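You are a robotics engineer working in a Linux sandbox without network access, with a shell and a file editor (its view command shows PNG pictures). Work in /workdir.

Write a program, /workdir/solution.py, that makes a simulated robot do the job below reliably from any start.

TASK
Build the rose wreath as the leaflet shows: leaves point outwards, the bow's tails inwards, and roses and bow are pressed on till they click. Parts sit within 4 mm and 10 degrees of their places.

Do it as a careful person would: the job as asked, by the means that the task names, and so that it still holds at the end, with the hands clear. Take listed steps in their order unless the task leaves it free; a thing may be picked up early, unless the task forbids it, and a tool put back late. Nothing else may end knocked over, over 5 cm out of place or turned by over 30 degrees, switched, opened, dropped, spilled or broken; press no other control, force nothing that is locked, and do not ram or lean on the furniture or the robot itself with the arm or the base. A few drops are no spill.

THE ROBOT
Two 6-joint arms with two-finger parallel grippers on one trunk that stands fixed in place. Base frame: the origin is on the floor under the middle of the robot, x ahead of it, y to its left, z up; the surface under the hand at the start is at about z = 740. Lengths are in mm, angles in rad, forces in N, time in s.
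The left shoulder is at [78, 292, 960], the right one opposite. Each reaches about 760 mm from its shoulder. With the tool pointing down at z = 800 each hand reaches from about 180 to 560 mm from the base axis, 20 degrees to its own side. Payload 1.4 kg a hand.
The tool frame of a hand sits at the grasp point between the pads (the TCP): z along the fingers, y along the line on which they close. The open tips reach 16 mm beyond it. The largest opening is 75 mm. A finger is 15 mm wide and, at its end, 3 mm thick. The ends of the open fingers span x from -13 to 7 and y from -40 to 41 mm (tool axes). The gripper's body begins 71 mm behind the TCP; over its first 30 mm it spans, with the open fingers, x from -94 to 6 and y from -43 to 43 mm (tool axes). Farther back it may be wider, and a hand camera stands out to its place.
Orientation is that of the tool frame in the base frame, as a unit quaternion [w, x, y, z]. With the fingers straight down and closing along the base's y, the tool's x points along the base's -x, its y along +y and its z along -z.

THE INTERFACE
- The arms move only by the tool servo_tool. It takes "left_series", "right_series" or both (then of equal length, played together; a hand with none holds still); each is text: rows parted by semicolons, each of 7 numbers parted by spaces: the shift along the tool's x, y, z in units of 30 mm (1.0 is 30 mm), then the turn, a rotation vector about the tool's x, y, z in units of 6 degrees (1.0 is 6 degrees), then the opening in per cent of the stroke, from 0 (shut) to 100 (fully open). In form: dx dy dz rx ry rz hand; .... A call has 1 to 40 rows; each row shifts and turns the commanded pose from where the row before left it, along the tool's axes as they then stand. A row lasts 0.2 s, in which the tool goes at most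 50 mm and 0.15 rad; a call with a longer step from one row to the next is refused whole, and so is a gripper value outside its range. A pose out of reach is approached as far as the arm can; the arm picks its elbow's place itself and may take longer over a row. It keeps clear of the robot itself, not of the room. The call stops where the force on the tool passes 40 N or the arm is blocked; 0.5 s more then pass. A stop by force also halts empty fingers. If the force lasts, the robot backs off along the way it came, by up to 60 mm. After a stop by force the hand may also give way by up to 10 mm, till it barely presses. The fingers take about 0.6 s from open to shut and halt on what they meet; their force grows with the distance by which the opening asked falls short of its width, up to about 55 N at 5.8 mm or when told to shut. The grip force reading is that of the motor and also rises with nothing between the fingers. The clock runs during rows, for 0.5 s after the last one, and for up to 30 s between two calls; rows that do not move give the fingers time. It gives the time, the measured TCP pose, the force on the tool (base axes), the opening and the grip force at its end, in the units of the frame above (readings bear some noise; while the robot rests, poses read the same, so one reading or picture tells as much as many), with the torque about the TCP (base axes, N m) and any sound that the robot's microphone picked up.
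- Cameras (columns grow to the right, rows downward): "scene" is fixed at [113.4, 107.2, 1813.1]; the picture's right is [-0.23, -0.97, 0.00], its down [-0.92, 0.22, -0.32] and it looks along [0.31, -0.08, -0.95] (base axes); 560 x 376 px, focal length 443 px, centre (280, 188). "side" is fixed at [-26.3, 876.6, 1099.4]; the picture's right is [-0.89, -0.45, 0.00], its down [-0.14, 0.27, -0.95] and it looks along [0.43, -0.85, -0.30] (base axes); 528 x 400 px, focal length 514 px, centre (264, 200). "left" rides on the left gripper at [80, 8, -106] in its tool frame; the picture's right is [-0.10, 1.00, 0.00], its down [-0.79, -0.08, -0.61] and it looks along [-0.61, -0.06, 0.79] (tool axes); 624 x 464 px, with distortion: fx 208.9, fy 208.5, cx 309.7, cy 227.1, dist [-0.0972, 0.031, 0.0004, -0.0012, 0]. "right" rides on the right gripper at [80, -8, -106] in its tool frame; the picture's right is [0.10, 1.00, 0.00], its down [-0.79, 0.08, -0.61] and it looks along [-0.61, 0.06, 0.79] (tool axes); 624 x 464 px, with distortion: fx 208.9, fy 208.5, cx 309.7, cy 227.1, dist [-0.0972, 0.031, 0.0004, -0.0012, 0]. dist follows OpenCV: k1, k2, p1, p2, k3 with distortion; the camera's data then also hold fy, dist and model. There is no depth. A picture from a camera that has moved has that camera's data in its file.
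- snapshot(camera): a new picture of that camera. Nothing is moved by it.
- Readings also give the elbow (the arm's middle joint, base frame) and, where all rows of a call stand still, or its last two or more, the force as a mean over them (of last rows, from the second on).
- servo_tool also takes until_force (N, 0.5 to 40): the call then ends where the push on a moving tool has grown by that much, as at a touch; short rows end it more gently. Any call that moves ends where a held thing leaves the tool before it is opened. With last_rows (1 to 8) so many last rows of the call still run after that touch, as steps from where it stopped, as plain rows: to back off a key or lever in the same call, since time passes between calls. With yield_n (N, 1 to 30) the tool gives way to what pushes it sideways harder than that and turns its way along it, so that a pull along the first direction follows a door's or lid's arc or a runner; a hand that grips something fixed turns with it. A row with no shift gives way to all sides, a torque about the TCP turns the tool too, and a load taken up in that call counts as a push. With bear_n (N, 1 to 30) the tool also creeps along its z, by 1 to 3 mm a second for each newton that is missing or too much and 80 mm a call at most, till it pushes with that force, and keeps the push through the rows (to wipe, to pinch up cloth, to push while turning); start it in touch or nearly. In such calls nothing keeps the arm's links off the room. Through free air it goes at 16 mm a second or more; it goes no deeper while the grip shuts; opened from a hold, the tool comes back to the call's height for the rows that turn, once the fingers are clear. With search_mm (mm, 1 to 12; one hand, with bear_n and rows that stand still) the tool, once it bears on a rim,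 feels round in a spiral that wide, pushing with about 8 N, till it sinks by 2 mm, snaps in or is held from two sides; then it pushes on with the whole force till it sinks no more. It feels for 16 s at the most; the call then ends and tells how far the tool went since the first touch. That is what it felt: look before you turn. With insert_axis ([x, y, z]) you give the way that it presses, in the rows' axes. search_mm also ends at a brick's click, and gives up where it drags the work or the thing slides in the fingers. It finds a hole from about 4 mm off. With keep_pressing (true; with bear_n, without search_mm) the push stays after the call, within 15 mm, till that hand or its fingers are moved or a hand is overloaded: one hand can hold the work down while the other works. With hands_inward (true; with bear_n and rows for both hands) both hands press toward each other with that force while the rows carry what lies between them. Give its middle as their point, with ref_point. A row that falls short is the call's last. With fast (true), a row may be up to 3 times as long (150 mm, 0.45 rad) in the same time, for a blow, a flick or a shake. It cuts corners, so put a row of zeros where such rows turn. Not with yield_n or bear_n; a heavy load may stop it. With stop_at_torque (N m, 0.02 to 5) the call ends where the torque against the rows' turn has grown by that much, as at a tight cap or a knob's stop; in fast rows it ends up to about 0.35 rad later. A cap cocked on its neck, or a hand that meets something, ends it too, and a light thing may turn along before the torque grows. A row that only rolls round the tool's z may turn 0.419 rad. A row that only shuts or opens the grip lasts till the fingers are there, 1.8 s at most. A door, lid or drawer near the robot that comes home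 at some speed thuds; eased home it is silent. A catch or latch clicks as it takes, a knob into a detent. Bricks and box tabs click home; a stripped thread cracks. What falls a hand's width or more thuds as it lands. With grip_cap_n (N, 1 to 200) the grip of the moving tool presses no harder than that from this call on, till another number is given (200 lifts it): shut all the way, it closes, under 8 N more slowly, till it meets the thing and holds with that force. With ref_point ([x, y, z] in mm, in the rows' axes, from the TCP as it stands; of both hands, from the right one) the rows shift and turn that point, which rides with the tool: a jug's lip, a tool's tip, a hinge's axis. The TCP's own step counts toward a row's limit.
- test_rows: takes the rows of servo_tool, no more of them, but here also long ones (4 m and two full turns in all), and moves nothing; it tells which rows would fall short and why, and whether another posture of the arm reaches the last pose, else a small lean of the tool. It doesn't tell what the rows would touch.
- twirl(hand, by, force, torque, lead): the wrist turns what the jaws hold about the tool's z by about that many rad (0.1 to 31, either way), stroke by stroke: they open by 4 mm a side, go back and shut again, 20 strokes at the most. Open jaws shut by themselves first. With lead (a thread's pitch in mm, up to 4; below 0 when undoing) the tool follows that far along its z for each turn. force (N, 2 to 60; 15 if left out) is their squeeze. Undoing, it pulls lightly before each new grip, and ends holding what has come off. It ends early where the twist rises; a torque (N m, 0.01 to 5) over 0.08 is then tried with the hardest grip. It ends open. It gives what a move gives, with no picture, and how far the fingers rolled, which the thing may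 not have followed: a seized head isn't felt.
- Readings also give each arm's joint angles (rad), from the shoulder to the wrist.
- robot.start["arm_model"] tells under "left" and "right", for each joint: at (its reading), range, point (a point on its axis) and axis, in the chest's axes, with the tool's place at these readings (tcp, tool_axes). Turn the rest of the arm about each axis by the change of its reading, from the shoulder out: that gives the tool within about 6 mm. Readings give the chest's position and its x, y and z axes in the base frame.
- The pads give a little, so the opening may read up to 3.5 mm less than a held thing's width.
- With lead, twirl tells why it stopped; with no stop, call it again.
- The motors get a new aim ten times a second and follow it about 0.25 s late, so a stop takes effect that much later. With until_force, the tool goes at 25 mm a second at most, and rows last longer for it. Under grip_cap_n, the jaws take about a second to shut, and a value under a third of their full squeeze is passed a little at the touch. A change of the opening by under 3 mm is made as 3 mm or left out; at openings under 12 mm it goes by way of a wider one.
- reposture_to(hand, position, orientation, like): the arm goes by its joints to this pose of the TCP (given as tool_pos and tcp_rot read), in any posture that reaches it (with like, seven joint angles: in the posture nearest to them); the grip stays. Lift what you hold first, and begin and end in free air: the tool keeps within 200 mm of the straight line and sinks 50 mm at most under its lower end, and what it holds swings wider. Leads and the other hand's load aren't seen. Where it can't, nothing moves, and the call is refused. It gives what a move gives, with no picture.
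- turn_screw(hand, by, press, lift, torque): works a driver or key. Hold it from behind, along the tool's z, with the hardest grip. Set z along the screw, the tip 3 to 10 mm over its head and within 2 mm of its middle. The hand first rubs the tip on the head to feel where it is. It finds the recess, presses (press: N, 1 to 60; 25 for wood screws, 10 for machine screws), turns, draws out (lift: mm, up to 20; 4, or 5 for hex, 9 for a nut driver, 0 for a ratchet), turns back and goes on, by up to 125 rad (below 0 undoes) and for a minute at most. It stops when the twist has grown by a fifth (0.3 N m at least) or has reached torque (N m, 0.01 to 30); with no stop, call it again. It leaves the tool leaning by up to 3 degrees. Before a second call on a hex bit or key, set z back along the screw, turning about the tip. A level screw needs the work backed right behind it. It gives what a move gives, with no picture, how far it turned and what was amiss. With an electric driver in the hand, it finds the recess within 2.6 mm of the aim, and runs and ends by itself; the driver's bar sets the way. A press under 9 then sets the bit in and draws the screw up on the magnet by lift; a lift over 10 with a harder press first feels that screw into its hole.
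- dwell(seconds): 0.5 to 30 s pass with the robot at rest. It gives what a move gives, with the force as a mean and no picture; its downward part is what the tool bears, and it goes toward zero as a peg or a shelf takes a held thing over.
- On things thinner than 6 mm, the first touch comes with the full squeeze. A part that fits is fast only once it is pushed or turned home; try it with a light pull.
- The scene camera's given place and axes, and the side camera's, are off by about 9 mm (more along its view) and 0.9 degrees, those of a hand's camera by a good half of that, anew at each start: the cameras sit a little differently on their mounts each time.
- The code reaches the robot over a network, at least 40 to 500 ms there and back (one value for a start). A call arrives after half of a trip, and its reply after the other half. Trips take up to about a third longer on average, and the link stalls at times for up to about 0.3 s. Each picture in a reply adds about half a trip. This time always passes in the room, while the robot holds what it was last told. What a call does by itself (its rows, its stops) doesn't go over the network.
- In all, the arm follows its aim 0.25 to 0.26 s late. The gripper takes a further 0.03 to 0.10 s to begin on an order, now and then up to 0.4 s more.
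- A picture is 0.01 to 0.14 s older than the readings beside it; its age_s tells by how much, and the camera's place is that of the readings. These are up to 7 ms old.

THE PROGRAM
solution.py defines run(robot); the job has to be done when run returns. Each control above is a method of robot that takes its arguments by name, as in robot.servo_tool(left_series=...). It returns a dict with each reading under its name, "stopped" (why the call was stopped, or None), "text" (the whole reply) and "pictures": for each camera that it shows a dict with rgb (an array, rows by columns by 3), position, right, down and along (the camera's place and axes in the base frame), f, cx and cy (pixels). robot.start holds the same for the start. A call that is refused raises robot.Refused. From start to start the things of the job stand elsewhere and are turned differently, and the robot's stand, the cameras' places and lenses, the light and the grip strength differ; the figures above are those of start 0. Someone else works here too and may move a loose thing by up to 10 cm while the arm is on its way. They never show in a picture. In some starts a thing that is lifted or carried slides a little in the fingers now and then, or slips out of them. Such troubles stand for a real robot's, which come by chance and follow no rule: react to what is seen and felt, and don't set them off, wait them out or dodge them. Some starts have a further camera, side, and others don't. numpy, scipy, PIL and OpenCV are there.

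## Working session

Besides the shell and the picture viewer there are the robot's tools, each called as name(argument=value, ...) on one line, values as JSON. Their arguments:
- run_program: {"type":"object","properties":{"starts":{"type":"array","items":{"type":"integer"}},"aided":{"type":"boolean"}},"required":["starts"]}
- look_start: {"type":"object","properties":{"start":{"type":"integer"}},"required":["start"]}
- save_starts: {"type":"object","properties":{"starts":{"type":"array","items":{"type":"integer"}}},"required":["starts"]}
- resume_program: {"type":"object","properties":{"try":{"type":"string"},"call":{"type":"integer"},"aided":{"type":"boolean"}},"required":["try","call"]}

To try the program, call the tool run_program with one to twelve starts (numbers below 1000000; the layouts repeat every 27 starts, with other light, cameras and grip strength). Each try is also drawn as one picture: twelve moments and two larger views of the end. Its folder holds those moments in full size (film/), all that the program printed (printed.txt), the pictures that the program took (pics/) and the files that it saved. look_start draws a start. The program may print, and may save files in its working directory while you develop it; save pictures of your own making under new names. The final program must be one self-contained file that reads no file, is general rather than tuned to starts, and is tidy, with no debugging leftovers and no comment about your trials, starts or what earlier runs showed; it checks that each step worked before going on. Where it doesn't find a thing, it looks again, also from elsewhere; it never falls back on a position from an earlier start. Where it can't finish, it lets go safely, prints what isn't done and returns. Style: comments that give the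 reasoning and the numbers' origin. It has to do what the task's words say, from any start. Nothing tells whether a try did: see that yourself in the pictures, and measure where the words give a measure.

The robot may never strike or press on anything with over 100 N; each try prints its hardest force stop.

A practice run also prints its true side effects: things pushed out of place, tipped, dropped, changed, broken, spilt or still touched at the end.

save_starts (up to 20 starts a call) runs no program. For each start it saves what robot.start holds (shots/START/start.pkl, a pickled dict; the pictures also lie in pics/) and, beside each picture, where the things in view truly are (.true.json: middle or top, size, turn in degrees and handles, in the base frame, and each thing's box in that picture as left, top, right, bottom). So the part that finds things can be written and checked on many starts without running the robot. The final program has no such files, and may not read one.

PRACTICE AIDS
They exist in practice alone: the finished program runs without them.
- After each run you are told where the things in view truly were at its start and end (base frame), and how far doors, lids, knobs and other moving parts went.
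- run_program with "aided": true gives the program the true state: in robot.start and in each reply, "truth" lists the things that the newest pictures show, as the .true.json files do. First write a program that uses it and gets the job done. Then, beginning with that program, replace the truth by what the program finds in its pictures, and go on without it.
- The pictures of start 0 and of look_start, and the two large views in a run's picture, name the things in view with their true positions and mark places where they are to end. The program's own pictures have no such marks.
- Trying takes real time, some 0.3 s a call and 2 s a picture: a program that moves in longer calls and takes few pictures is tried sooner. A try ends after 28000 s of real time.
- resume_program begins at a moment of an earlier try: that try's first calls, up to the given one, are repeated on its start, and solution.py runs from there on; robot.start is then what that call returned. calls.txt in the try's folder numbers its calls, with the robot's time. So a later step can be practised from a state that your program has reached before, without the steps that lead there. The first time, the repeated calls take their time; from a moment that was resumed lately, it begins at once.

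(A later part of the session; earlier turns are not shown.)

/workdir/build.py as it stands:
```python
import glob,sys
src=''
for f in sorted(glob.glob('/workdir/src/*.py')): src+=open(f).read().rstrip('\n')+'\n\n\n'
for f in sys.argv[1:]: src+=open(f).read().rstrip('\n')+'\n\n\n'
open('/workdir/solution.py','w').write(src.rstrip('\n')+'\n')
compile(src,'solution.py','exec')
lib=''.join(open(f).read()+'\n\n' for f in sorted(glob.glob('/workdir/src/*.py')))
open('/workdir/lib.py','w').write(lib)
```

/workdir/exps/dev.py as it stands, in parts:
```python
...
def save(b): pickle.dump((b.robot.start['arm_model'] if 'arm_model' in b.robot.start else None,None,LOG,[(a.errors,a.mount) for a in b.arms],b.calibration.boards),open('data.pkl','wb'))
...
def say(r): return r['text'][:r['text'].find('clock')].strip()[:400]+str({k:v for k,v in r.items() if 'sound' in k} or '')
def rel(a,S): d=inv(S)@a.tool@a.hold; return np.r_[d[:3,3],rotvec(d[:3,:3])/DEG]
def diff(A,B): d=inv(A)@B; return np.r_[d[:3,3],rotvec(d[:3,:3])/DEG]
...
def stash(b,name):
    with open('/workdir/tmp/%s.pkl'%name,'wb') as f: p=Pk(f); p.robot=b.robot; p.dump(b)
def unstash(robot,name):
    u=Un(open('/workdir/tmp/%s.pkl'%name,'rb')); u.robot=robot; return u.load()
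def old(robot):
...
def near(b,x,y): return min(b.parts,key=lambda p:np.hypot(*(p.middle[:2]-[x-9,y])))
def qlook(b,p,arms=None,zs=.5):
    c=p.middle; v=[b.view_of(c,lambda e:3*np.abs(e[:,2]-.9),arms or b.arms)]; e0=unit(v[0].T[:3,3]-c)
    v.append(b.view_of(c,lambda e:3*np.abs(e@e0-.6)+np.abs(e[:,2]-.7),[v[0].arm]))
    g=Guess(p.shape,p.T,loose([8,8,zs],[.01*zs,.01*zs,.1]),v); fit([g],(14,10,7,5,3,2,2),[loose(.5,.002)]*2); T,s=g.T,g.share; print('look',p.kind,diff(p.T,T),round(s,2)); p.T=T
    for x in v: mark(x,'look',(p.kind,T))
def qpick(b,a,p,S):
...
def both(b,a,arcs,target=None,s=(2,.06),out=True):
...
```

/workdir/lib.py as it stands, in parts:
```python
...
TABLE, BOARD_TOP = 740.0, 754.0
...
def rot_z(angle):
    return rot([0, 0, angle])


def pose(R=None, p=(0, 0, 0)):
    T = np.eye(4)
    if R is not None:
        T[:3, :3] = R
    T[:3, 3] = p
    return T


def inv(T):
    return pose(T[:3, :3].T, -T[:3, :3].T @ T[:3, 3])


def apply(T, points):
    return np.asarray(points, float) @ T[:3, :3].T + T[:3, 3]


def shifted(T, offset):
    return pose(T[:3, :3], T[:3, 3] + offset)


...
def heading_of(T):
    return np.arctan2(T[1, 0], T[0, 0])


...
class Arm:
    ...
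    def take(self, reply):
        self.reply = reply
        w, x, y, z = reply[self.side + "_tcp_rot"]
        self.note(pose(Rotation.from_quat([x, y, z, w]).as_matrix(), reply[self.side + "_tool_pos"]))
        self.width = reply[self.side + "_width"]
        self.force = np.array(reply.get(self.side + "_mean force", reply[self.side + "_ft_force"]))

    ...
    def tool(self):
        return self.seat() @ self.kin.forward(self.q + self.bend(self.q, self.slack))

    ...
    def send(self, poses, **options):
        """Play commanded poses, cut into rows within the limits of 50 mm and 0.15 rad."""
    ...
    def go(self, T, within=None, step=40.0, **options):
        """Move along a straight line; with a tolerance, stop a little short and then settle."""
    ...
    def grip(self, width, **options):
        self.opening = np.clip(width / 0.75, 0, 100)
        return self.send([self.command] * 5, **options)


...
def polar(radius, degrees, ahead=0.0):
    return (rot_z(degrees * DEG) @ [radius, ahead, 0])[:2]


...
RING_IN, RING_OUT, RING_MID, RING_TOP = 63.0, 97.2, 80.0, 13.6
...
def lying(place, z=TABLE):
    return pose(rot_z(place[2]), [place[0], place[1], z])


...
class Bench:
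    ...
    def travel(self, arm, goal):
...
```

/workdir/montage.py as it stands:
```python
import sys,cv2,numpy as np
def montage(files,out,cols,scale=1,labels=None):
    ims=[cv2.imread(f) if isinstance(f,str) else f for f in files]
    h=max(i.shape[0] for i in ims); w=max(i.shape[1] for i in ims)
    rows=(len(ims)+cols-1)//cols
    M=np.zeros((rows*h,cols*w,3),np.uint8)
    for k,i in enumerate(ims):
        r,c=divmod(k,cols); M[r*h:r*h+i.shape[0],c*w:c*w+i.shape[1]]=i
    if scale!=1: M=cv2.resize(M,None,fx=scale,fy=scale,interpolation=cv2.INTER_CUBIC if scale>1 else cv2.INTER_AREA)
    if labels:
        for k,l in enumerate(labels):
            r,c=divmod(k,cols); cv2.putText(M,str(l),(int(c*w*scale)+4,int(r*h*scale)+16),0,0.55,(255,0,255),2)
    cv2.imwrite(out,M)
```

```bash
cd /workdir && cat src/h_bench.py exps/dev.py exps/e14.py exps/e15.py; sed -n 1,60p exps/common.py; cat seen.py dev.py truth.py
```

```text
# ---------------------------------------------------------------- the bench: moving about and looking

class Trouble(Exception):
    """A step did not work; it is begun again from a fresh look."""


class Part:
    def __init__(self, kind, T):
        self.kind, self.shape, self.T = kind, SHAPES[kind], T
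        self.seat = None  # its place in the wreath, once it is there

    @property
    def middle(self):
        return apply(self.T, self.shape.middle)


class Bench:
    """Both arms, and what is known of the table and the things on it."""

    def __init__(self, robot):
        self.robot = robot
        self.arms = [Arm(robot, "left"), Arm(robot, "right")]
        self.parts, self.ground, self.calibration = [], Heights(), None
        self.tints = {}  # for each camera, the colours of the table and of the boards

    def other(self, arm):
        return self.arms[arm is self.arms[0]]

    def things(self, *skipped):
        skipped += tuple(arm.load for arm in self.arms)
        return [(part.shape, part.T) for part in self.parts if part not in skipped]

    def heights(self, *skipped):
        return self.ground.including(self.things(*skipped))

    # ---- moving

    def route(self, arm, goal, heights, balls=None):
        """The lowest free way to a pose: up, across with the joints turning evenly, and down."""
        start, seat = arm.tool, arm.seat()
        low, high = sorted((start[2, 3], goal[2, 3]))
        for level in (low, high, high + 20, high + 45, high + 80, high + 130, high + 190):
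            first, last = (shifted(T, [0, 0, max(0, level - T[2, 3])]) for T in (start, goal))
            ends = arm.kin.inverse(inv(seat) @ np.array([first, last]))
            if np.isnan(ends).any():
                continue
            count = int(np.abs((ends[1] - ends[0]) * [1, 1, 1, 0.8, 0.6, 0.6]).max() / 0.04) + 1
            swept = np.array([seat @ arm.kin.forward(q) for q in np.linspace(*ends, 2 * (count // 2) + 3)])
            even = swept.copy()
            even[:, 2, 3] = np.linspace(first[2, 3], last[2, 3], len(even))
            for across in (even, swept):
                # The tool strays by about a centimetre on the move.
                if arm.room(across).min() > -0.09 and heights.free(across, max(arm.width, arm.opening * 0.75 * (not arm.load)), 12, 10).all() \
                        and (not arm.load or heights.clears(across @ arm.hold, arm.load.shape.sparse, 14, 11).all()):
                    legs = [line(start, first, 25), across[2::2], line(last, goal, 25)]
                    legs = [arm.posture(leg) for leg, ends in zip(legs, ((start, first), (first, last), (last, goal)))
                            if gap(*ends)[0] + 100 * gap(*ends)[1] > 1]
                    least = balls and min(10, apart(arm_balls(arm, arm.q), balls) - 3)
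                    if not balls or all(apart(arm_balls(arm, q), balls) > least for leg in legs for q in leg):
                        return legs
        return None

    def travel(self, arm, goal):
        other, heights = self.other(arm), self.heights()
        legs = self.route(arm, goal, heights, arm_balls(other, other.q))
        if legs is None and goal is not arm.parking and self.route(arm, goal, heights) is not None:
            self.park(arm if other.load else other)
            legs = self.route(arm, goal, heights, arm_balls(other, other.q))
        if legs is None:
            raise Trouble("no free way for the %s arm" % arm.side)
        for leg in legs:
            if arm.follow(leg, rest=1)["stopped"]:
                raise Trouble("the %s arm was stopped: %s" % (arm.side, arm.reply["stopped"]))

    def park(self, arm):
        if gap(arm.tool, arm.parking)[0] > 40:
            self.travel(arm, arm.parking)

    # ---- looking

    def snap(self, arm):
        reply = self.robot.snapshot(camera=arm.side)
        picture = reply["pictures"][arm.side]
        arm.note(camera_pose(picture) @ inv(arm.mount))
        view = View(picture, arm.camera(arm.q, arm.slack)[0], *self.tints.get(arm.side, ()))
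        view.arm, view.q, view.slack, view.width = arm, arm.q, arm.slack, arm.width
        view = view.behind([(hand_shape(round(each.width)), each.tool) for each in self.arms])
        if self.calibration:
            self.calibration.measure(view.behind(self.things() + [(each.load.shape, each.tool @ each.hold) for each in self.arms if each.load]))
            self.calibration.solve(1)
            view.T = arm.camera(arm.q, arm.slack)[0]
        self.truth = reply.get("truth")  #DEV
        view.log = dict(cam=arm.side, pic=picture, T=view.T, q=arm.q, slack=arm.slack, width=arm.width, tool=arm.tool, truth=self.truth)  #DEV
        LOG.append(view.log)  #DEV
        return view

    def viewpoint(self, arm, target, distances, wish, heights):
        """A free pose from which the camera has a clear sight of a point; wish gives the cost of each direction to look from."""
        azimuth = np.arctan2(*(target[:2] - arm.kin.foot)[::-1])
        out, side, roll = grid(np.arange(-0.5, 1.3, 0.2), np.arange(-0.9, 0.91, 0.3), np.arange(-1.8, 1.9, 0.36)).T
        R = Rotation.from_euler("ZYX", np.c_[azimuth + 0 * out, -out, side]).as_matrix() @ \
            Rotation.from_rotvec(np.outer(roll, UP)).as_matrix() @ TOOL_DOWN
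        # The fingers hide the lower half of the picture; these directions lie in the upper one.
        sights = [distance * unit(np.array([a, b, 1.0])) for distance in distances for a in (-0.3, -0.17) for b in (-0.4, 0, 0.4)]
        T = np.concatenate([stack(R, target - R @ (arm.eye[:3, 3] + sight)) for sight in sights])
        T = T[arm.room(T) > 0.06]
        offsets = (T @ arm.eye)[:, :3, 3] - target
        costs = wish(unit(offsets)) + np.linalg.norm(offsets, axis=1) / 250 + 0.08 * np.abs(arm.posture(T) - arm.q).max(1) if len(T) else []
        other = self.other(arm)
        balls = arm_balls(other, other.q) if other.load else None
        order = np.argsort(costs)
        for some in np.array_split(order, len(order) // 300 + 1):
            rays = target + offsets[some, None] * np.linspace(0.22, 1, 16)[:, None]
            good = heights.free(T[some], 75, 20, 25) & (rays[..., 2] > heights.under(rays, 4)).all(1)
            for i, ray in zip(some[good], rays[good]):
                if not balls or apart(arm_balls(arm, arm.posture(T[i])), balls) > 25 and \
                        apart((ray, np.zeros(len(ray))), (balls[0][1:], 0.62 * balls[1][1:])) > 0:
                    return costs[i], T[i]
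        return np.inf, None

    def view_of(self, target, wish, arms, distances=(165, 215)):
        """A picture of a point, by whichever of the arms gets the better one."""
        heights = self.heights()
        plans = [(*self.viewpoint(arm, target, distances, wish, heights), arm) for arm in arms]
        for cost, T, arm in sorted(plans, key=lambda plan: plan[0]):
            if T is not None and self.route(arm, T, heights) is not None:
                self.travel(arm, T)
                return self.snap(arm)
        raise Trouble("no viewpoint")
import pickle,time
np.set_printoptions(precision=1,suppress=True,linewidth=200)
def save(b): pickle.dump((b.robot.start['arm_model'] if 'arm_model' in b.robot.start else None,None,LOG,[(a.errors,a.mount) for a in b.arms],b.calibration.boards),open('data.pkl','wb'))
def from_truth(t,kind):
    R=rot_z(t['yaw']*DEG); c=np.array(t['centre'])+[-9,0,0]
    if kind=='leaf': return pose(R@rot_y(t['tilt']*DEG),c)@pose(None,[-21.5,0,-4.5])
    if kind=='bow': return pose(R@rot_z(np.pi/2),c)@pose(None,[18.5,0,-14.4])
    if kind in('plain','looped'): return pose(R@rot_z(np.pi/2),c)@pose(None,[-74.5-16.8*(kind=='looped'),1.6,-10.8])
    return pose(rot_x(t['tilt']*DEG),c)@pose(None,[0,0,-16])
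def say(r): return r['text'][:r['text'].find('clock')].strip()[:400]+str({k:v for k,v in r.items() if 'sound' in k} or '')
def rel(a,S): d=inv(S)@a.tool@a.hold; return np.r_[d[:3,3],rotvec(d[:3,:3])/DEG]
def diff(A,B): d=inv(A)@B; return np.r_[d[:3,3],rotvec(d[:3,:3])/DEG]
def mark(v,tag,*items,focus=None):
    v.log.update(tag=tag,items=list(items))
    if focus is not None: v.log['focus']=focus
class Pk(pickle.Pickler):
    def persistent_id(s,o):
        if o is s.robot: return 'robot'
        if isinstance(o,Shape): return 'S'+next(k for k in SHAPES if SHAPES[k] is o)
        if isinstance(o,type) and o.__module__==__name__: return 'C'+o.__name__
class Un(pickle.Unpickler):
    def persistent_load(s,p): return s.robot if p=='robot' else SHAPES[p[1:]] if p[0]=='S' else globals()[p[1:]]
def stash(b,name):
    with open('/workdir/tmp/%s.pkl'%name,'wb') as f: p=Pk(f); p.robot=b.robot; p.dump(b)
def unstash(robot,name):
    u=Un(open('/workdir/tmp/%s.pkl'%name,'rb')); u.robot=robot; return u.load()
def old(robot):
    A,K,C,more=pickle.load(open('/workdir/tmp/s0.pkl','rb')); arms=[]
    for d,k in zip(A,K):
        a=Arm.__new__(Arm); a.__dict__.update(d); a.robot=robot; a.kin=Kinematics.__new__(Kinematics); a.kin.__dict__.update(k); arms.append(a); a.load=a.hold=None; a.parking=pose(rot_z(0.9*a.sign)@TOOL_DOWN,[200,520*a.sign,930])
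    cal=Calibration.__new__(Calibration); cal.__dict__.update(C); cal.arms=arms
    b=Bench.__new__(Bench); b.robot,b.arms,b.calibration,b.tints=robot,arms,cal,{}
    b.ground=Heights().including([(BOARD,lying(p)) for p in cal.boards]+[(Shape([block('grey',[0,-200,0],[40,200,250])],50),pose(None,[725,60,740]))]); b.parts=[]
    for t in more['truth']:
        k={'looped wreath arc':'looped','plain wreath arc':'plain','leaf sprig':'leaf','wreath rose':'orange','satin bow':'bow'}[t['name']]
        if k=='orange' and t['centre'][0] in(354,266,267): k='white'
        b.parts.append(Part(k,from_truth(t,k)))
    return b
def near(b,x,y): return min(b.parts,key=lambda p:np.hypot(*(p.middle[:2]-[x-9,y])))
def qlook(b,p,arms=None,zs=.5):
    c=p.middle; v=[b.view_of(c,lambda e:3*np.abs(e[:,2]-.9),arms or b.arms)]; e0=unit(v[0].T[:3,3]-c)
    v.append(b.view_of(c,lambda e:3*np.abs(e@e0-.6)+np.abs(e[:,2]-.7),[v[0].arm]))
    g=Guess(p.shape,p.T,loose([8,8,zs],[.01*zs,.01*zs,.1]),v); fit([g],(14,10,7,5,3,2,2),[loose(.5,.002)]*2); T,s=g.T,g.share; print('look',p.kind,diff(p.T,T),round(s,2)); p.T=T
    for x in v: mark(x,'look',(p.kind,T))
def qpick(b,a,p,S):
    g=grasps_of(p.kind); ch=np.flatnonzero((g.costs<1.4)&g.fits); H=b.heights(p)
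    c1,T1=takes(a,p.kind,p.T,H,ch); c2,T2=takes(a,p.kind,S,H,ch,.05); c=c1+c2+g.costs[ch]; i=c.argmin(); T=T1[i]; print('grasp',c1[i],c2[i],g.costs[ch[i]],g.tools[ch[i]][:3,3])
    assert np.isfinite(c[i])
    a.opening=g.needs[ch[i]]/.75; b.travel(a,T@pose(None,[0,0,-APPROACH])); v=b.snap(a); g_=Guess(p.shape,p.T,loose(1.,.01),[v]); fit([g_],(5,3,2)); sh=g_.share; print('pre',round(sh,2))
    if sh<.3:
        t=min([t for t in b.truth if {'plain':'plain','looped':'looped','leaf':'leaf','bow':'bow'}.get(p.kind,'rose') in t['name']],key=lambda t:np.linalg.norm(t['centre']-p.middle)); p.T=from_truth(t,p.kind); qlook(b,p,[a]); return qpick(b,a,p,S)
    a.go(T,1.2,step=8); G=inv(a.tool)@p.T; a.grip(0); a.load,a.hold=p,G; print('width',a.width)
    a.go(shifted(a.tool,[0,0,30]),step=10); return T2[i]@inv(T)@p.T
def both(b,a,arcs,target=None,s=(2,.06),out=True):
    p=a.load; v=[b.snap(a)]; w=b.other(a)
    if target is not None: e0=unit(v[0].T[:3,3]-target)
    v.append(b.view_of(target,lambda e:np.abs(e@e0)+4*np.abs(e[:,2]-.6),[w],(215,265,320)) if target is not None else b.snap(w)); T=a.tool@a.hold
    green=[(q.shape,q.T) for q in arcs] if p.kind in('leaf','plain','looped') else []
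    gs=[Guess(p.shape,T,loose(*s),[x.behind(green) for x in v])]+[Guess(q.shape,q.T,loose([3,3,.8],[.004,.004,.03]),[x.behind([(p.shape,T)]+b.things(q)) for x in v]) for q in arcs]
    fit(gs,(8,5,3,2,2) if target is not None else (4,3,2,2),[loose(.01,1e-5),loose(1.2,.003)]); G=inv(a.tool)@gs[0].T; c=pose(None,p.shape.middle)
    if out: print('  inhand',diff(a.hold@c,G@c),(gs[0].met/gs[0].shown*100).round(),'cam',diff(v[1].T,gs[0].views[1].T)[:3])
    a.hold=G
    for q,g in zip(arcs,gs[1:]):
        c=pose(None,[80,0,0])
        if out: print('  arc',diff(q.T@c,g.T@c),g.met.round(),g.shown.round())
        q.T=g.T
    for x,y in zip(v,gs[0].views): x.log['T']=y.T; mark(x,'both',(p.kind,gs[0].T),*[(q.kind,q.T) for q in arcs])
    return v
def run(robot):
    t0=time.time(); b=old(robot); L,R=b.arms; first=near(b,584,93); qlook(b,first); first.T=lying([*first.T[:2,3],heading_of(first.T)])
    p=near(b,460,399); qlook(b,p,[L]); S=first.T@pose(rot_z(np.pi/2)); qpick(b,L,p,S)
    b.travel(L,shifted(S,[0,0,35])@inv(L.hold)); both(b,L,[first]); b.first,b.p=first,p
    stash(b,'s2'); save(b); print(time.time()-t0,time.process_time())
def run(robot):
    b=unstash(robot,'s2'); L,R=b.arms; first,p=b.first,b.p; a=L
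    S=lambda:first.T@pose(rot_z(np.pi/2)); J=pose(None,[*polar(80,-45,-6),0])
    both(b,L,[first],apply(S()@J,[0,0,20]))
    for k,off in enumerate(((0,0),(0,0),(0,0))):
        a.go(shifted(S(),[*off,RING_TOP+3])@inv(a.hold),.8); vs=both(b,L,[first],s=(.5,.01)); a.go(shifted(S(),[*off,RING_TOP+2])@inv(a.hold),.7)
        r0=diff(S()@J,a.tool@a.hold@J); r=a.go(shifted(S(),[*off,6])@inv(a.hold),step=2); print('try',r0,'->',diff(S()@J,a.tool@a.hold@J),a.force,say(r))
        vs+=both(b,L,[first],s=(1,.05)); print('   now',diff(S()@J,a.tool@a.hold@J))
        for v in vs: v.log['focus']=[*polar(80,-45,-6),7]
        a.go(shifted(a.tool,[0,0,16]),step=3); both(b,L,[first],s=(1,.05),out=False)
    save(b)
import pickle,time
def hide(v):
    cv2.fillPoly(v.hidden,[np.array([[232,195],[385,195],[480,290],[430,464],[200,464],[140,290]])],1)
def snap(robot,arm,log=None,tag=None):
    r=robot.snapshot(camera=arm.side); p=r['pictures'][arm.side]
    arm.note(camera_pose(p)@inv(arm.mount)); v=View(p,arm.camera(arm.q,arm.slack)[0]); v.arm,v.q,v.slack,v.width=arm,arm.q,arm.slack,arm.width; hide_gripper(v,arm.eye,arm.width); v.truth=r.get('truth')
    if log is not None: log.append(dict(cam=arm.side,pic=p,q=arm.q,slack=arm.slack,T=v.T,tool=arm.tool,width=arm.width,tag=tag,truth=v.truth))
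    return v
def park(a): a.swing(pose(rot_z(a.sign*0.9)@TOOL_DOWN,[200,a.sign*520,930]))
def looking(arm,target,distance,roll,out=0.,side=0.):
    "tool pose whose camera has the target in the middle of its free view"
    az=np.arctan2(*(target[:2]-arm.kin.foot)[::-1])
    R=rot_z(az)@rot_y(-out)@rot_x(side)@rot_z(roll)@TOOL_DOWN
    return pose(R,target-R@(arm.eye[:3,3]+distance*np.array([-0.2,0,0.98])))
def calibrate(robot,log):
    arms=[Arm(robot,s) for s in('left','right')]
    for a in arms: park(a)
    r=robot.snapshot(camera='scene'); scene=View(r['pictures']['scene']); log.append(dict(cam='scene',pic=r['pictures']['scene'],truth=r.get('truth')))
    boards=[find_board(scene,(300,130),(600,560),np.arange(-24,25,2)*DEG)[1],find_board(scene,(300,-380),(600,-60),np.arange(-24,25,2)*DEG)[1]]
    cal=Calibration(arms,boards); views=[]
    for a,own,other in((arms[0],*boards),(arms[1],*boards[::-1])):
        mid=(own+other)/2
        for place,d,roll,out,side in((own,340,0,.25,0),(own,290,1.5,.45,.2),(own,330,.7,.1,-.3),(own,260,-.6,.55,.1),(own,330,-1.5,.2,.3),(mid,300,-.8,.3,-.25),(mid,250,.1,.1,0),(mid,330,1.3,.5,.15)):
            for extra in np.arange(0,.8,.1):
                T=looking(a,np.r_[place[:2],TABLE],d,roll*a.sign,out+extra,side*a.sign)
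                if a.room(T)>0.1: break
            else: print('skip'); continue
            a.swing(T); views.append(snap(robot,a,log,'cal'))
        park(a)
    t=time.process_time(); cal.start(views); print('cal',len(cal.sights),len(cal.seats),np.median(cal.misses).round(1),np.max(cal.misses).round(1),cal.boards.round(2).tolist())
    for l,v in zip(log[1:],views): l['T']=v.T
    for a in (): print((a.errors[:6]/DEG).round(1),a.errors[18:21].round(1),(a.errors[21:24]*1000).round(0),a.errors[24:27].round(1),(a.errors[27:]*1000).round(0))
    return arms,cal,r.get('truth')
def save(robot,arms,cal,log): pickle.dump((robot.start['arm_model'],robot.start['chest position'],log,[(a.errors,a.mount) for a in arms],cal.boards),open('data.pkl','wb'))
HAND=np.array([[x,y,z] for x,y,z in [(7,40,16),(7,-40,16),(-5,40,16),(-5,-40,16),(-94,60,-60),(-94,-60,-60),(9,62,-62),(9,-62,-62),(95,20,-95),(95,-20,-95),(-80,30,-200),(-10,30,-200),(-80,-30,-200),(-10,-30,-200)]],float)
def orientations(arm,target,outs,sides,rolls):
    az=np.arctan2(*(target[:2]-arm.kin.foot)[::-1]); g=np.array(np.meshgrid(outs,sides,rolls)).reshape(3,-1)
    return Rotation.from_euler('ZYXZ'[:3],np.c_[np.full(g.shape[1],az),-g[0],g[1]]).as_matrix()@Rotation.from_euler('z',g[2]).as_matrix()@TOOL_DOWN
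def stack(R,p):
    T=np.zeros((len(R),4,4)); T[:,:3,:3]=R; T[:,:3,3]=p; T[:,3,3]=1; return T
def viewpoints(arm,target,distance,floor=800):
    R=orientations(arm,target,np.arange(-.5,1.1,.2),np.arange(-.9,.91,.3),np.arange(-1.9,2,.38))
    T=np.concatenate([stack(R,target-R@(arm.eye[:3,3]+distance*unit(np.array([a,b,1.])))) for a in(-.3,0) for b in(-.5,0,.5)])
    P=HAND@T[:,:3,:3].transpose(0,2,1)+T[:,None,:3,3]
    ok=(arm.room(T)>0.1)&(P[...,2].min(1)>floor)&(P[...,0].max(1)<670)&(P[...,1].min(1)>-480)&(P[...,0].min(1)>170)
    return T[ok]
def travel(arm,T,height=880):
    up=lambda T:shifted(T,[0,0,max(0,height-T[2,3])])
    if gap(arm.tool,T)[0]>60 or gap(arm.tool,T)[1]>.5:
        if arm.tool[2,3]<height-15 and arm.room(up(arm.tool))>0.02: arm.go(up(arm.tool))
        if arm.room(up(T))>0.02: arm.swing(up(T))
    return arm.go(T)
def allround(robot,arm,cal,log,target,tag,distance=170,n=8):
    T=viewpoints(arm,target,distance); e=unit((T@arm.eye)[:,:3,3]-target); got=[]
    for k in range(n if len(T) else 0):
        d=np.min([np.linalg.norm(e-g,axis=1) for g in got],0)-.5*np.abs(e[:,2]-.65) if got else e[:,2]
        i=d.argmax(); got.append(e[i]); travel(arm,T[i]); v=snap(robot,arm,log,tag); log[-1]['target']=target; cal.measure(v); cal.solve(1)
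np.set_printoptions(precision=1,suppress=True,linewidth=200)
def stash(arms,cal,name,**more):
    pickle.dump(([{k:v for k,v in a.__dict__.items() if k not in('robot','kin')} for a in arms],[a.kin.__dict__ for a in arms],{k:v for k,v in cal.__dict__.items() if k!='arms'},more),open('/workdir/tmp/%s.pkl'%name,'wb'))
import sys
from dev import *
def overlay(v,items,X,size,W=310):
    im,f=zoom(v.picture,X,size,W,v.T,True); im=gamma(im,.7)
    for sh,T in items:
        c=sh.outline(v,T)[0]
        if len(c):
            for u in f(apply(T,sh.marks[c])): cv2.circle(im,tuple((u*16).astype(int)),9,(255,0,255),-1,cv2.LINE_AA,4)
    return im
if __name__=='__main__':
    # seen.py run size(0=auto) slice-or-list [cols]: zoomed overlays of logged pictures that have items
    run=sys.argv[1]; size=float(sys.argv[2]); log=[l for l in load(run)[2] if l.get('items')]; ims=[]; cols=int(sys.argv[4]) if len(sys.argv)>4 else 4
    for l in eval('log[%s]'%sys.argv[3]) if ':' in sys.argv[3] else [log[i] for i in eval(sys.argv[3]+',')]:
        v=View(l['pic'],l['T']); k,T=l['items'][0]
        im=overlay(v,[(SHAPES[k],T) for k,T in l['items']],apply(T,l.get('focus',SHAPES[k].middle)),size or (190 if k in('plain','looped') else 90),1560//cols); cv2.putText(im,str(l['tag'])+' '+l['cam'][0],(4,16),0,.5,(0,255,255),1); ims.append(im)
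    montage(ims,'/workdir/tmp/seen.png',cols)
from lib import *
import pickle,glob,json
from montage import montage
from plot import panel
np.set_printoptions(precision=2,suppress=True,linewidth=200)
def load(run):
    return pickle.load(open(f'/workdir/runs/{run}/data.pkl','rb'))
def bgr(rgb): return np.ascontiguousarray(rgb[...,::-1])
def KD(p): return np.array([[p['f'],0,p['cx']],[0,p.get('fy',p['f']),p['cy']],[0,0,1]]),np.array(p.get('dist',[0]*5),float)
def camT(p):
    return pose(Rotation.from_matrix(np.array([p['right'],p['down'],p['along']]).T).as_matrix(),p['position'])
def proj(p,X,T=None):
    T=camT(p) if T is None else T
    return cv2.projectPoints(apply(inv(T),np.reshape(X,(-1,3))),np.zeros(3),np.zeros(3),*KD(p))[0].reshape(-1,2)
def zoom(p,X,size,W=400,T=None,ret=False):
    "virtual upright view centred on X, size mm across"
    T=camT(p) if T is None else T
    d=np.array(X)-T[:3,3]; D=np.linalg.norm(d); z=d/D
    up=UP if abs(z[2])<0.97 else T[:3,1]
    x=unit(np.cross(z,up)); y=np.cross(z,x)
    R=np.array([x,y,z])@T[:3,:3]; F=W*D/size
    K2=np.array([[F,0,W/2],[0,F,W/2],[0,0,1]])
    m1,m2=cv2.initUndistortRectifyMap(*KD(p),R,K2,(W,W),cv2.CV_32FC1)
    im=cv2.remap(bgr(p['rgb']),m1,m2,cv2.INTER_CUBIC)
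    if ret: return im,lambda P:(lambda c:c[:,:2]/c[:,2:]*F+W/2)((np.reshape(P,(-1,3))-T[:3,3])@np.array([x,y,z]).T)
    return im
def box_dir(p,box,T=None):
    T=camT(p) if T is None else T
    u=cv2.undistortPoints(np.array([[[(box[0]+box[2])/2,(box[1]+box[3])/2]]],float),*KD(p)).ravel()
    return T[:3,:3]@unit(np.r_[u,1])
def gamma(im,g=0.6): return (255*(im/255.)**g).astype(np.uint8)
import json,glob,sys
def things(s):
    out=[]
    for f in sorted(glob.glob(f'/workdir/shots/{s}/pics/000_*.true.json')):
        for t in json.load(open(f))['things']:
            if not any(t['name']==o['name'] and t['centre']==o['centre'] for o in out): out.append(t)
    return out
if __name__=='__main__':
    for s in map(int,sys.argv[1:]):
        print(s)
        for t in sorted(things(s),key=lambda t:t['name']): print('  ',t['name'],t['centre'],t['yaw'],t['tilt'],{k:v for k,v in t.items() if k not in('name','centre','yaw','tilt','box','size','foot_top_z')} or '')
```

View /workdir/start0/pics/000_scene.png

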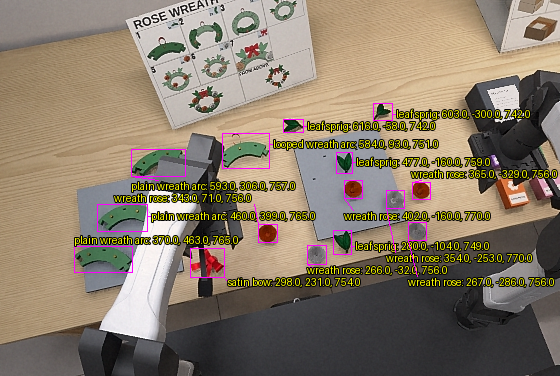

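```bash
cd /workdir && cat > exps/e16.py <<'EOF'
def run(robot):
    b=unstash(robot,'s2'); L,R=b.arms; first,p=b.first,b.p; a=L
    S=lambda:first.T@pose(rot_z(np.pi/2)); J=pose(None,[*polar(80,-45,-6),0])
    both(b,L,[first],apply(S()@J,[0,0,20]))
    for k,off in enumerate(((2.5,0),(0,2.5),(-2,-2))):
        a.go(shifted(S(),[*off,RING_TOP+3])@inv(a.hold),.8); vs=both(b,L,[first],s=(.5,.01),out=False); a.go(shifted(S(),[*off,RING_TOP+1.5])@inv(a.hold),.7)
        r0=diff(S()@J,a.tool@a.hold@J); t=a.reply['clock']
        r=a.send([a.command]*3,bear_n=6,search_mm=5,insert_axis=list(-a.command[2,:3])); print('try',r0,'->',diff(S()@J,a.tool@a.hold@J),a.force,round(r['clock']-t,1),r['stopped'],say(r))
        a.command=a.read
        vs+=both(b,L,[first],s=(1,.05)); print('   now',diff(S()@J,a.tool@a.hold@J))
        for v in vs: v.log['focus']=[*polar(80,-45,-6),7]
        z=diff(S()@J,a.tool@a.hold@J)[2]
        a.go(shifted(a.tool,[0,0,20-z]),step=3); both(b,L,[first],s=(1,.05),out=False)
    save(b)
EOF
python3 build.py exps/dev.py exps/e16.py
```

```text
(no output)
```

resume_program(try="020_start0", call=66, aided=true)

```text
start 0: the program ran to its end; ended at 304 s after 86 calls; force stops 0; side effects: wreath arc2 is still touched; picture: runs/023_start0/film.png
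truly, at the start (base frame, mm): looped wreath arc middle [584.0, 93.0, 751.0], turned -84.0 degrees; plain wreath arc middle [593.0, 306.0, 757.0], turned -77.0 degrees; plain wreath arc middle [460.0, 399.0, 765.0], turned -90.0 degrees; plain wreath arc middle [370.0, 463.0, 765.0], turned -108.0 degrees; leaf sprig middle [457.0, 239.0, 742.0], turned 67.0 degrees; leaf sprig middle [477.0, -160.0, 759.0], turned 0.0 degrees; leaf sprig middle [280.0, -104.0, 749.0], turned 7.0 degrees; leaf sprig middle [616.0, -58.0, 742.0], turned 74.0 degrees; leaf sprig middle [603.0, -300.0, 742.0], turned -58.0 degrees; wreath rose middle [343.0, 71.0, 756.0], turned -41.0 degrees; wreath rose middle [365.0, -329.0, 756.0], turned 51.0 degrees; wreath rose middle [402.0, -160.0, 770.0], turned -90.0 degrees; wreath rose middle [354.0, -253.0, 770.0], turned -13.0 degrees; wreath rose middle [266.0, -32.0, 756.0], turned 49.0 degrees; wreath rose middle [267.0, -286.0, 756.0], turned 55.0 degrees; satin bow middle [298.0, 231.0, 754.0], turned -148.0 degrees
truly, at the end (base frame, mm): looped wreath arc middle [574.0, 91.0, 751.0], turned -90.0 degrees; plain wreath arc middle [593.0, 306.0, 757.0], turned -77.0 degrees; plain wreath arc middle [491.0, 159.0, 763.0], turned 3.0 degrees; plain wreath arc middle [370.0, 463.0, 765.0], turned -108.0 degrees; leaf sprig middle [457.0, 239.0, 742.0], turned 67.0 degrees; leaf sprig middle [477.0, -160.0, 759.0], turned 0.0 degrees; leaf sprig middle [280.0, -104.0, 749.0], turned 7.0 degrees; leaf sprig middle [616.0, -58.0, 742.0], turned 74.0 degrees; leaf sprig middle [603.0, -300.0, 742.0], turned -58.0 degrees; wreath rose middle [343.0, 71.0, 756.0], turned -41.0 degrees; wreath rose middle [365.0, -329.0, 756.0],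 turned 51.0 degrees; wreath rose middle [402.0, -160.0, 770.0], turned -90.0 degrees; wreath rose middle [354.0, -253.0, 770.0], turned -13.0 degrees; wreath rose middle [266.0, -32.0, 756.0], turned 49.0 degrees; wreath rose middle [267.0, -286.0, 756.0], turned 55.0 degrees; satin bow middle [298.0, 231.0, 754.0], turned -148.0 degrees
  inhand [ 0.2  0.4  1.  -0.2  0.2  0.8] [87. 82.] cam [-0.9 -0.2 -0.3]
  arc [ 0.2  1.   0.3 -0.   0.  -0.2] [147. 429.] [164. 532.]
try [-0.5 -2.6 15.1  0.   0.  -0.1] -> [-5.1 -4.2  9.4 -3.7  4.1 -0.3] [-0.7  0.3  7.3] 18.0 None 
  inhand [-0.2  0.5  0.6 -2.5  0.6 -0.6] [69. 68.] cam [ 1.4  1.2 -0.1]
  arc [-1.7 -1.6 -1.3  0.1 -0.  -0.6] [107. 381.] [127. 482.]
   now [-4.2 -5.5 15.  -6.4  4.8 -0.2]
try [ 4.7  3.   8.1  0.5 -1.3  0.1] -> [ 0.9 -0.5 -0.9 -1.3  0.2 -0.1] [0.5 0.2 7. ] 19.4 None 
  inhand [-0.   0.4  0.8  0.5 -0.5 -0.1] [82. 78.] cam [ 1.1  0.7 -0.3]
  arc [-1.8  0.8 -1.2  0.1  0.  -2.8] [116. 364.] [125. 463.]
   now [-0.3  0.4  0.4 -0.9 -0.3  2.7]
try [-1.7  2.3 15.2  0.1 -0.  -0.2] -> [-5.2 -4.2 15.1 -6.   2.3 -0.2] [ 2.2 -0.1  6.9] 14.1 stopped in row 3 (left hand): it sank and bears again, or is held from two sides; the commanded pose is now the measured one 
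  inhand [ 0.  -0.  -0.1 -0.4  0.4  0. ] [71. 75.] cam [0.4 0.2 0.1]
  arc [-0.9 -4.4  0.   0.   0.  -3.3] [120. 364.] [133. 481.]
   now [-1.7 -1.9 15.7 -6.4  2.5  3.1]
```

```bash
cd /workdir && cat > exps/e17.py <<'EOF'
def run(robot):
    b=old(robot); L,R=b.arms; arc=near(b,460,399); qlook(b,arc,[L]); arc.T=lying([*arc.T[:2,3],heading_of(arc.T)],BOARD_TOP)
    p=near(b,343,71); qlook(b,p,[L]); S=arc.T@pose(None,[*polar(80,-23.1),RING_TOP]); S=qpick(b,L,p,S)
    b.travel(L,shifted(S,[0,0,25])@inv(L.hold)); b.first,b.p,b.S=arc,p,inv(arc.T)@S
    both(b,L,[arc],S[:3,3]+[0,0,20]); both(b,L,[arc])
    stash(b,'s3'); save(b)
EOF
python3 build.py exps/dev.py exps/e17.py
```

```text
(no output)
```

resume_program(try="013_start0", call=37, aided=true)

```text
start 0: the program ran to its end; ended at 127 s after 23 calls; force stops 0; side effects: wreath rose0 is still touched; picture: runs/024_start0/film.png
truly, at the start (base frame, mm): looped wreath arc middle [584.0, 93.0, 751.0], turned -84.0 degrees; plain wreath arc middle [593.0, 306.0, 757.0], turned -77.0 degrees; plain wreath arc middle [460.0, 399.0, 765.0], turned -90.0 degrees; plain wreath arc middle [370.0, 463.0, 765.0], turned -108.0 degrees; leaf sprig middle [457.0, 239.0, 742.0], turned 67.0 degrees; leaf sprig middle [477.0, -160.0, 759.0], turned 0.0 degrees; leaf sprig middle [280.0, -104.0, 749.0], turned 7.0 degrees; leaf sprig middle [616.0, -58.0, 742.0], turned 74.0 degrees; leaf sprig middle [603.0, -300.0, 742.0], turned -58.0 degrees; wreath rose middle [343.0, 71.0, 756.0], turned -41.0 degrees; wreath rose middle [365.0, -329.0, 756.0], turned 51.0 degrees; wreath rose middle [402.0, -160.0, 770.0], turned -90.0 degrees; wreath rose middle [354.0, -253.0, 770.0], turned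 -13.0 degrees; wreath rose middle [266.0, -32.0, 756.0], turned 49.0 degrees; wreath rose middle [267.0, -286.0, 756.0], turned 55.0 degrees; satin bow middle [298.0, 231.0, 754.0], turned -148.0 degrees
truly, at the end (base frame, mm): looped wreath arc middle [584.0, 93.0, 751.0], turned -84.0 degrees; plain wreath arc middle [593.0, 306.0, 757.0], turned -77.0 degrees; plain wreath arc middle [460.0, 399.0, 765.0], turned -90.0 degrees; plain wreath arc middle [370.0, 463.0, 765.0], turned -108.0 degrees; leaf sprig middle [457.0, 239.0, 742.0], turned 67.0 degrees; leaf sprig middle [477.0, -160.0, 759.0], turned 0.0 degrees; leaf sprig middle [280.0, -104.0, 749.0], turned 7.0 degrees; leaf sprig middle [616.0, -58.0, 742.0], turned 74.0 degrees; leaf sprig middle [603.0, -300.0, 742.0], turned -58.0 degrees; wreath rose middle [459.0, 371.0, 806.0], turned -41.0 degrees; wreath rose middle [365.0, -329.0, 756.0], turned 51.0 degrees; wreath rose middle [402.0, -160.0, 770.0], turned -90.0 degrees; wreath rose middle [354.0, -253.0, 770.0], turned -13.0 degrees; wreath rose middle [266.0, -32.0, 756.0], turned 49.0 degrees; wreath rose middle [267.0, -286.0, 756.0], turned 55.0 degrees; satin bow middle [298.0, 231.0, 754.0], turned -148.0 degrees
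look plain [ 3.9  0.9  0.1  0.  -0.  -0.2] 0.89
look orange [-1.8  2.1 -0.1 -0.1 -0.1  0. ] 0.65
grasp 4.615787906780966e-06 0.0 0.0 [-0.  0. 25.]
pre 0.88
width 41.6
  inhand [-0.5 -0.2  0.8 -0.9 -0.  -0.1] [86. 50.] cam [ 0.  -0.9 -0.7]
  arc [ 0.3  0.8  0.5  0.  -0.  -0.1] [358. 177.] [449. 212.]
  inhand [-0.1 -0.3 -0.2 -1.  -0.1  0. ] [84. 53.] cam [ 0.2 -0.5 -0.7]
  arc [ 0.5 -0.4  0.4  0.  -0.  -0. ] [364. 183.] [454. 217.]
```

```bash
cd /workdir && tail -n 3 runs/024_start0/calls.txt | cut -c1-200; python3 seen.py 024_start0 110 2:8 3; cat > exps/e18.py <<'EOF'
def run(robot):
    b=unstash(robot,'s3'); L,R=b.arms; arc,p=b.first,b.p; a=L
    S=lambda:arc.T@b.S
    for k,off in enumerate(((4,0),(0,2.5),(1.5,0),(0,0))):
        a.go(shifted(S(),[*off,11])@inv(a.hold),.8); vs=both(b,L,[arc],s=(.5,.01),out=False); a.go(shifted(S(),[*off,10])@inv(a.hold),.7)
        r0=rel(a,S()); r=a.go(shifted(S(),[*off,3])@inv(a.hold),step=2); print('try',r0,'->',rel(a,S()),a.force,say(r))
        if k==3:
            for z in (0,-3,-6,-10):
                r=a.go(shifted(S(),[*off,z])@inv(a.hold),step=2); print('  press',z,rel(a,S()),a.force,say(r))
        vs+=both(b,L,[arc],s=(1,.05),out=False); print('   now',rel(a,S()))
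        if k<3: a.go(shifted(S(),[*off,13])@inv(a.hold),step=3); both(b,L,[arc],s=(1,.05),out=False)
    print(r['text']); save(b)
EOF
python3 build.py exps/dev.py exps/e18.py
```

```text
58 126.0 s snapshot
59 126.3 s snapshot
60 126.5 s snapshot
```

View /workdir/tmp/seen.png

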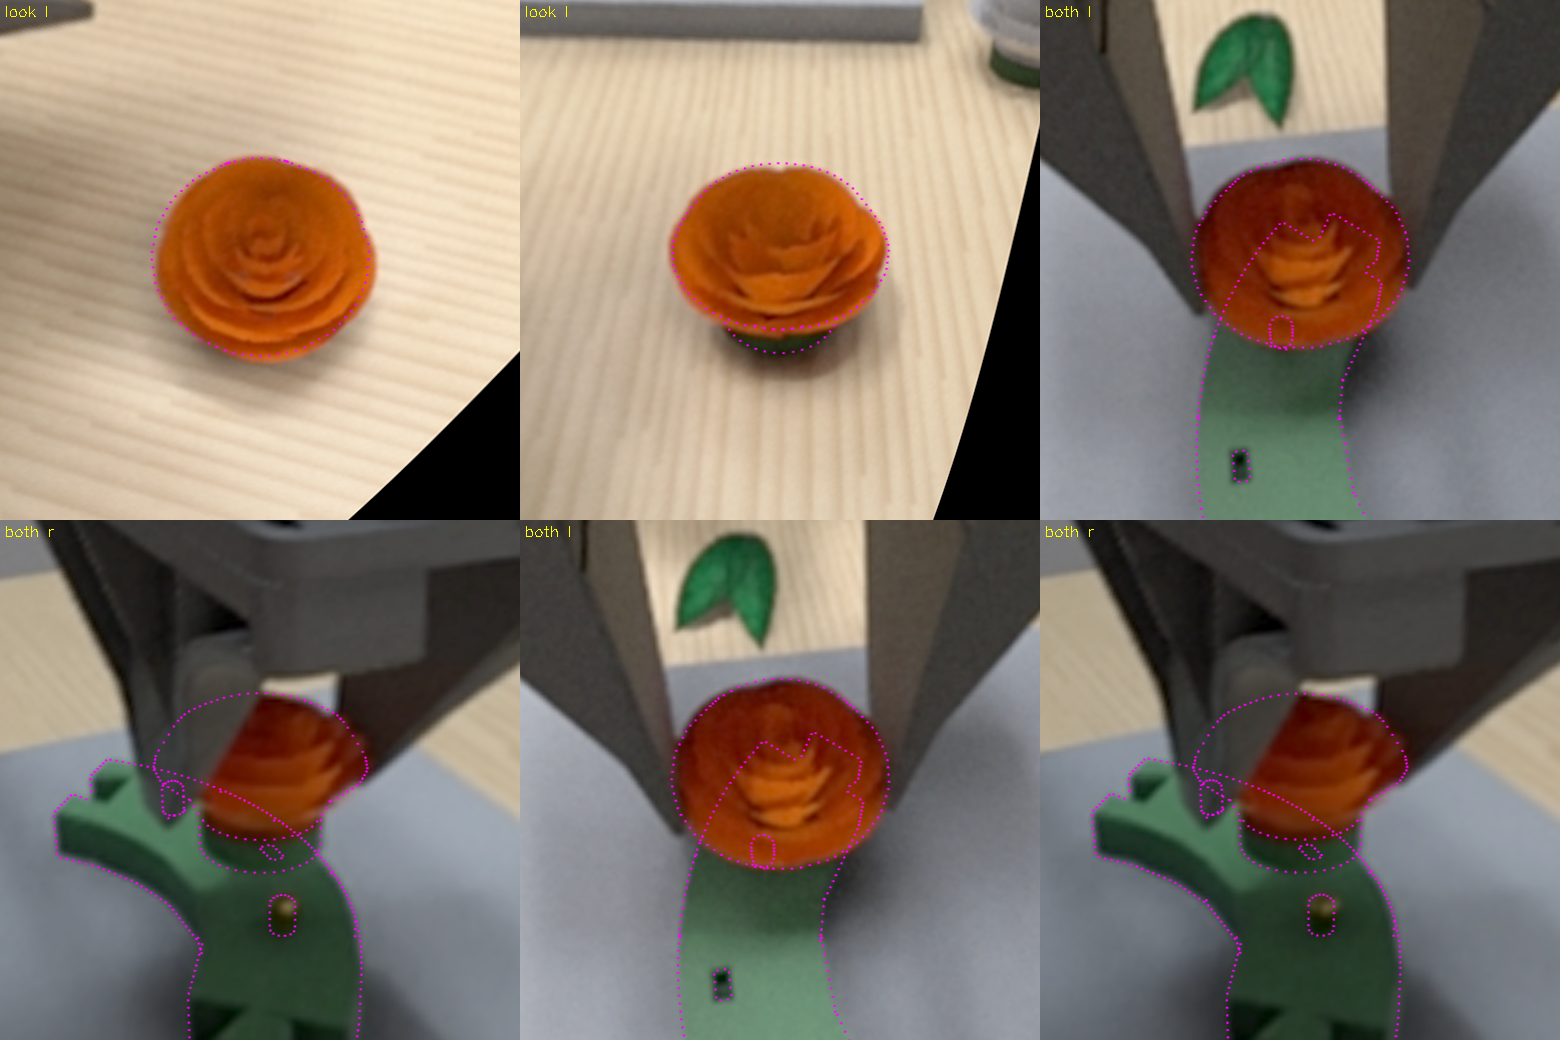

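resume_program(try="024_start0", call=60, aided=true)

```text
start 0: the program ran to its end; ended at 206 s after 71 calls; force stops 0; side effects: wreath rose0 is still touched; picture: runs/025_start0/film.png
truly, at the start (base frame, mm): looped wreath arc middle [584.0, 93.0, 751.0], turned -84.0 degrees; plain wreath arc middle [593.0, 306.0, 757.0], turned -77.0 degrees; plain wreath arc middle [460.0, 399.0, 765.0], turned -90.0 degrees; plain wreath arc middle [370.0, 463.0, 765.0], turned -108.0 degrees; leaf sprig middle [457.0, 239.0, 742.0], turned 67.0 degrees; leaf sprig middle [477.0, -160.0, 759.0], turned 0.0 degrees; leaf sprig middle [280.0, -104.0, 749.0], turned 7.0 degrees; leaf sprig middle [616.0, -58.0, 742.0], turned 74.0 degrees; leaf sprig middle [603.0, -300.0, 742.0], turned -58.0 degrees; wreath rose middle [343.0, 71.0, 756.0], turned -41.0 degrees; wreath rose middle [365.0, -329.0, 756.0], turned 51.0 degrees; wreath rose middle [402.0, -160.0, 770.0], turned -90.0 degrees; wreath rose middle [354.0, -253.0, 770.0], turned -13.0 degrees; wreath rose middle [266.0, -32.0, 756.0], turned 49.0 degrees; wreath rose middle [267.0, -286.0, 756.0], turned 55.0 degrees; satin bow middle [298.0, 231.0, 754.0], turned -148.0 degrees
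truly, at the end (base frame, mm): looped wreath arc middle [584.0, 93.0, 751.0], turned -84.0 degrees; plain wreath arc middle [593.0, 306.0, 757.0], turned -77.0 degrees; plain wreath arc middle [460.0, 399.0, 765.0], turned -90.0 degrees; plain wreath arc middle [370.0, 463.0, 765.0], turned -108.0 degrees; leaf sprig middle [457.0, 239.0, 742.0], turned 67.0 degrees; leaf sprig middle [477.0, -160.0, 759.0], turned 0.0 degrees; leaf sprig middle [280.0, -104.0, 749.0], turned 7.0 degrees; leaf sprig middle [616.0, -58.0, 742.0], turned 74.0 degrees; leaf sprig middle [603.0, -300.0, 742.0], turned -58.0 degrees; wreath rose middle [465.0, 368.0, 786.0], turned -42.0 degrees; wreath rose middle [365.0, -329.0, 756.0], turned 51.0 degrees; wreath rose middle [402.0, -160.0, 770.0], turned -90.0 degrees; wreath rose middle [354.0, -253.0, 770.0], turned -13.0 degrees; wreath rose middle [266.0, -32.0, 756.0], turned 49.0 degrees; wreath rose middle [267.0, -286.0, 756.0], turned 55.0 degrees; satin bow middle [298.0, 231.0, 754.0], turned -148.0 degrees
try [ 3.7  0.6 10.1  0.1  0.   0. ] -> [ 3.9  0.7  6.7 -0.   0.1  0. ] [-1.5 -0.9  6.2] 
   now [ 3.9  0.1  7.7 -0.6  0.2  0.1]
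try [-0.2  2.7  9.7  0.   0.   0.1] -> [ 1.1  2.3  7.2 -0.  -0.3 -0.2] [-0.4  0.2  6.5] 
   now [ 1.5  3.1  7.9 -0.2 -0.6 -0.1]
try [ 1.1 -0.1  9.6 -0.   0.2 -0.1] -> [ 1.  -0.4  1.9  0.   0.5 -0.2] [0.7 0.3 3.6] 
   now [ 0.9 -0.6  2.1 -0.7  0.4 -0.3]
try [-0.   0.4  9.6  0.   0.   0.1] -> [ 0.6 -0.4  1.5 -0.1  0.3 -0.2] [0.  0.2 4.8] 
  press 0 [ 0.5  0.5  1.5  0.   0.1 -0.1] [ 4.1 -1.   1.7] 
  press -3 [ 0.3 -0.4  0.3 -0.1  0.1 -0.2] [-2.5  0.5  5.6] 
  press -6 [ 0.6  0.3  0.4 -0.   0.1 -0.1] [-0.5 -1.1  7.2] 
  press -10 [ 0.6  0.2 -0.2  0.5 -0.  -0.4] [-0.1 -0.7  9. ] 
   now [ 0.8 -0.   1.3  0.1  0.2 -0.4]
clock: 205.3
left_tool_pos: [465.8, 370.2, 794.8]
left_tcp_rot: [-0.015, 0.712, 0.702, 0.032]
left_ft_force: [0.6, -0.3, 9.2]
left_mean force: [-0.12, -0.71, 9.01]
left_ft_torque: [-0.22, 0.13, -0.03]
left_width: 41.6
left_grip_force: 55.1
left_joint angles: [-0.038, 0.679, 0.0, 1.691, 0.745, 1.635, -1.625]
left_elbow: [246.2, 306.7, 1164.9]
right_tool_pos: [431.1, 221.0, 828.9]
right_tcp_rot: [-0.071, 0.298, 0.873, 0.38]
right_ft_force: [-2.6, -1.9, 1.1]
right_mean force: [-2.29, -2.28, 0.91]
right_ft_torque: [-0.08, -0.01, -0.05]
right_width: 75.2
right_grip_force: 0.1
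right_joint angles: [0.777, 1.152, 0.0, 0.981, 0.332, 1.124, 1.593]
right_elbow: [245.9, -117.0, 1067.0]
left joints allow a turn about the tool's z of: [0.349, -3.84]
chest position: [-0.1, -0.0, 959.9]
chest axes: [[1.0, 0.0, 0.0002], [0.0, 1.0, 0.0001], [-0.0002, -0.0001, 1.0]]
```

```bash
cd /workdir && tail -n 4 runs/025_start0/calls.txt | cut -c1-100; cat > exps/e19.py <<'EOF'
def run(robot):
    b=unstash(robot,'s3'); L,R=b.arms; arc,p=b.first,b.p; a=L
    S=lambda:arc.T@b.S
    r=robot.dwell(seconds=.5); a.take(r); a.command=shifted(a.read,[0,0,-8])
    for f in (10,14,18,24,30):
        t=a.reply['clock']; r=a.send([a.command]*5,bear_n=f); print(f,rel(a,S()),a.force,round(r['clock']-t,1),r['stopped'],say(r),[k for k in r if k not in robot.start])
        if 'click' in r['text']: print(r['text']); break
    a.command=a.read; r=a.send([a.command]*3); print(rel(a,S()),a.force)
    a.grip(60); print(rel(a,S()),a.force); a.go(shifted(a.tool,[0,0,40]),step=10)
EOF
python3 build.py exps/dev.py exps/e19.py
```

```text
128 203.0 s servo_tool
129 205.3 s servo_tool
130 205.4 s snapshot
131 205.6 s snapshot
```

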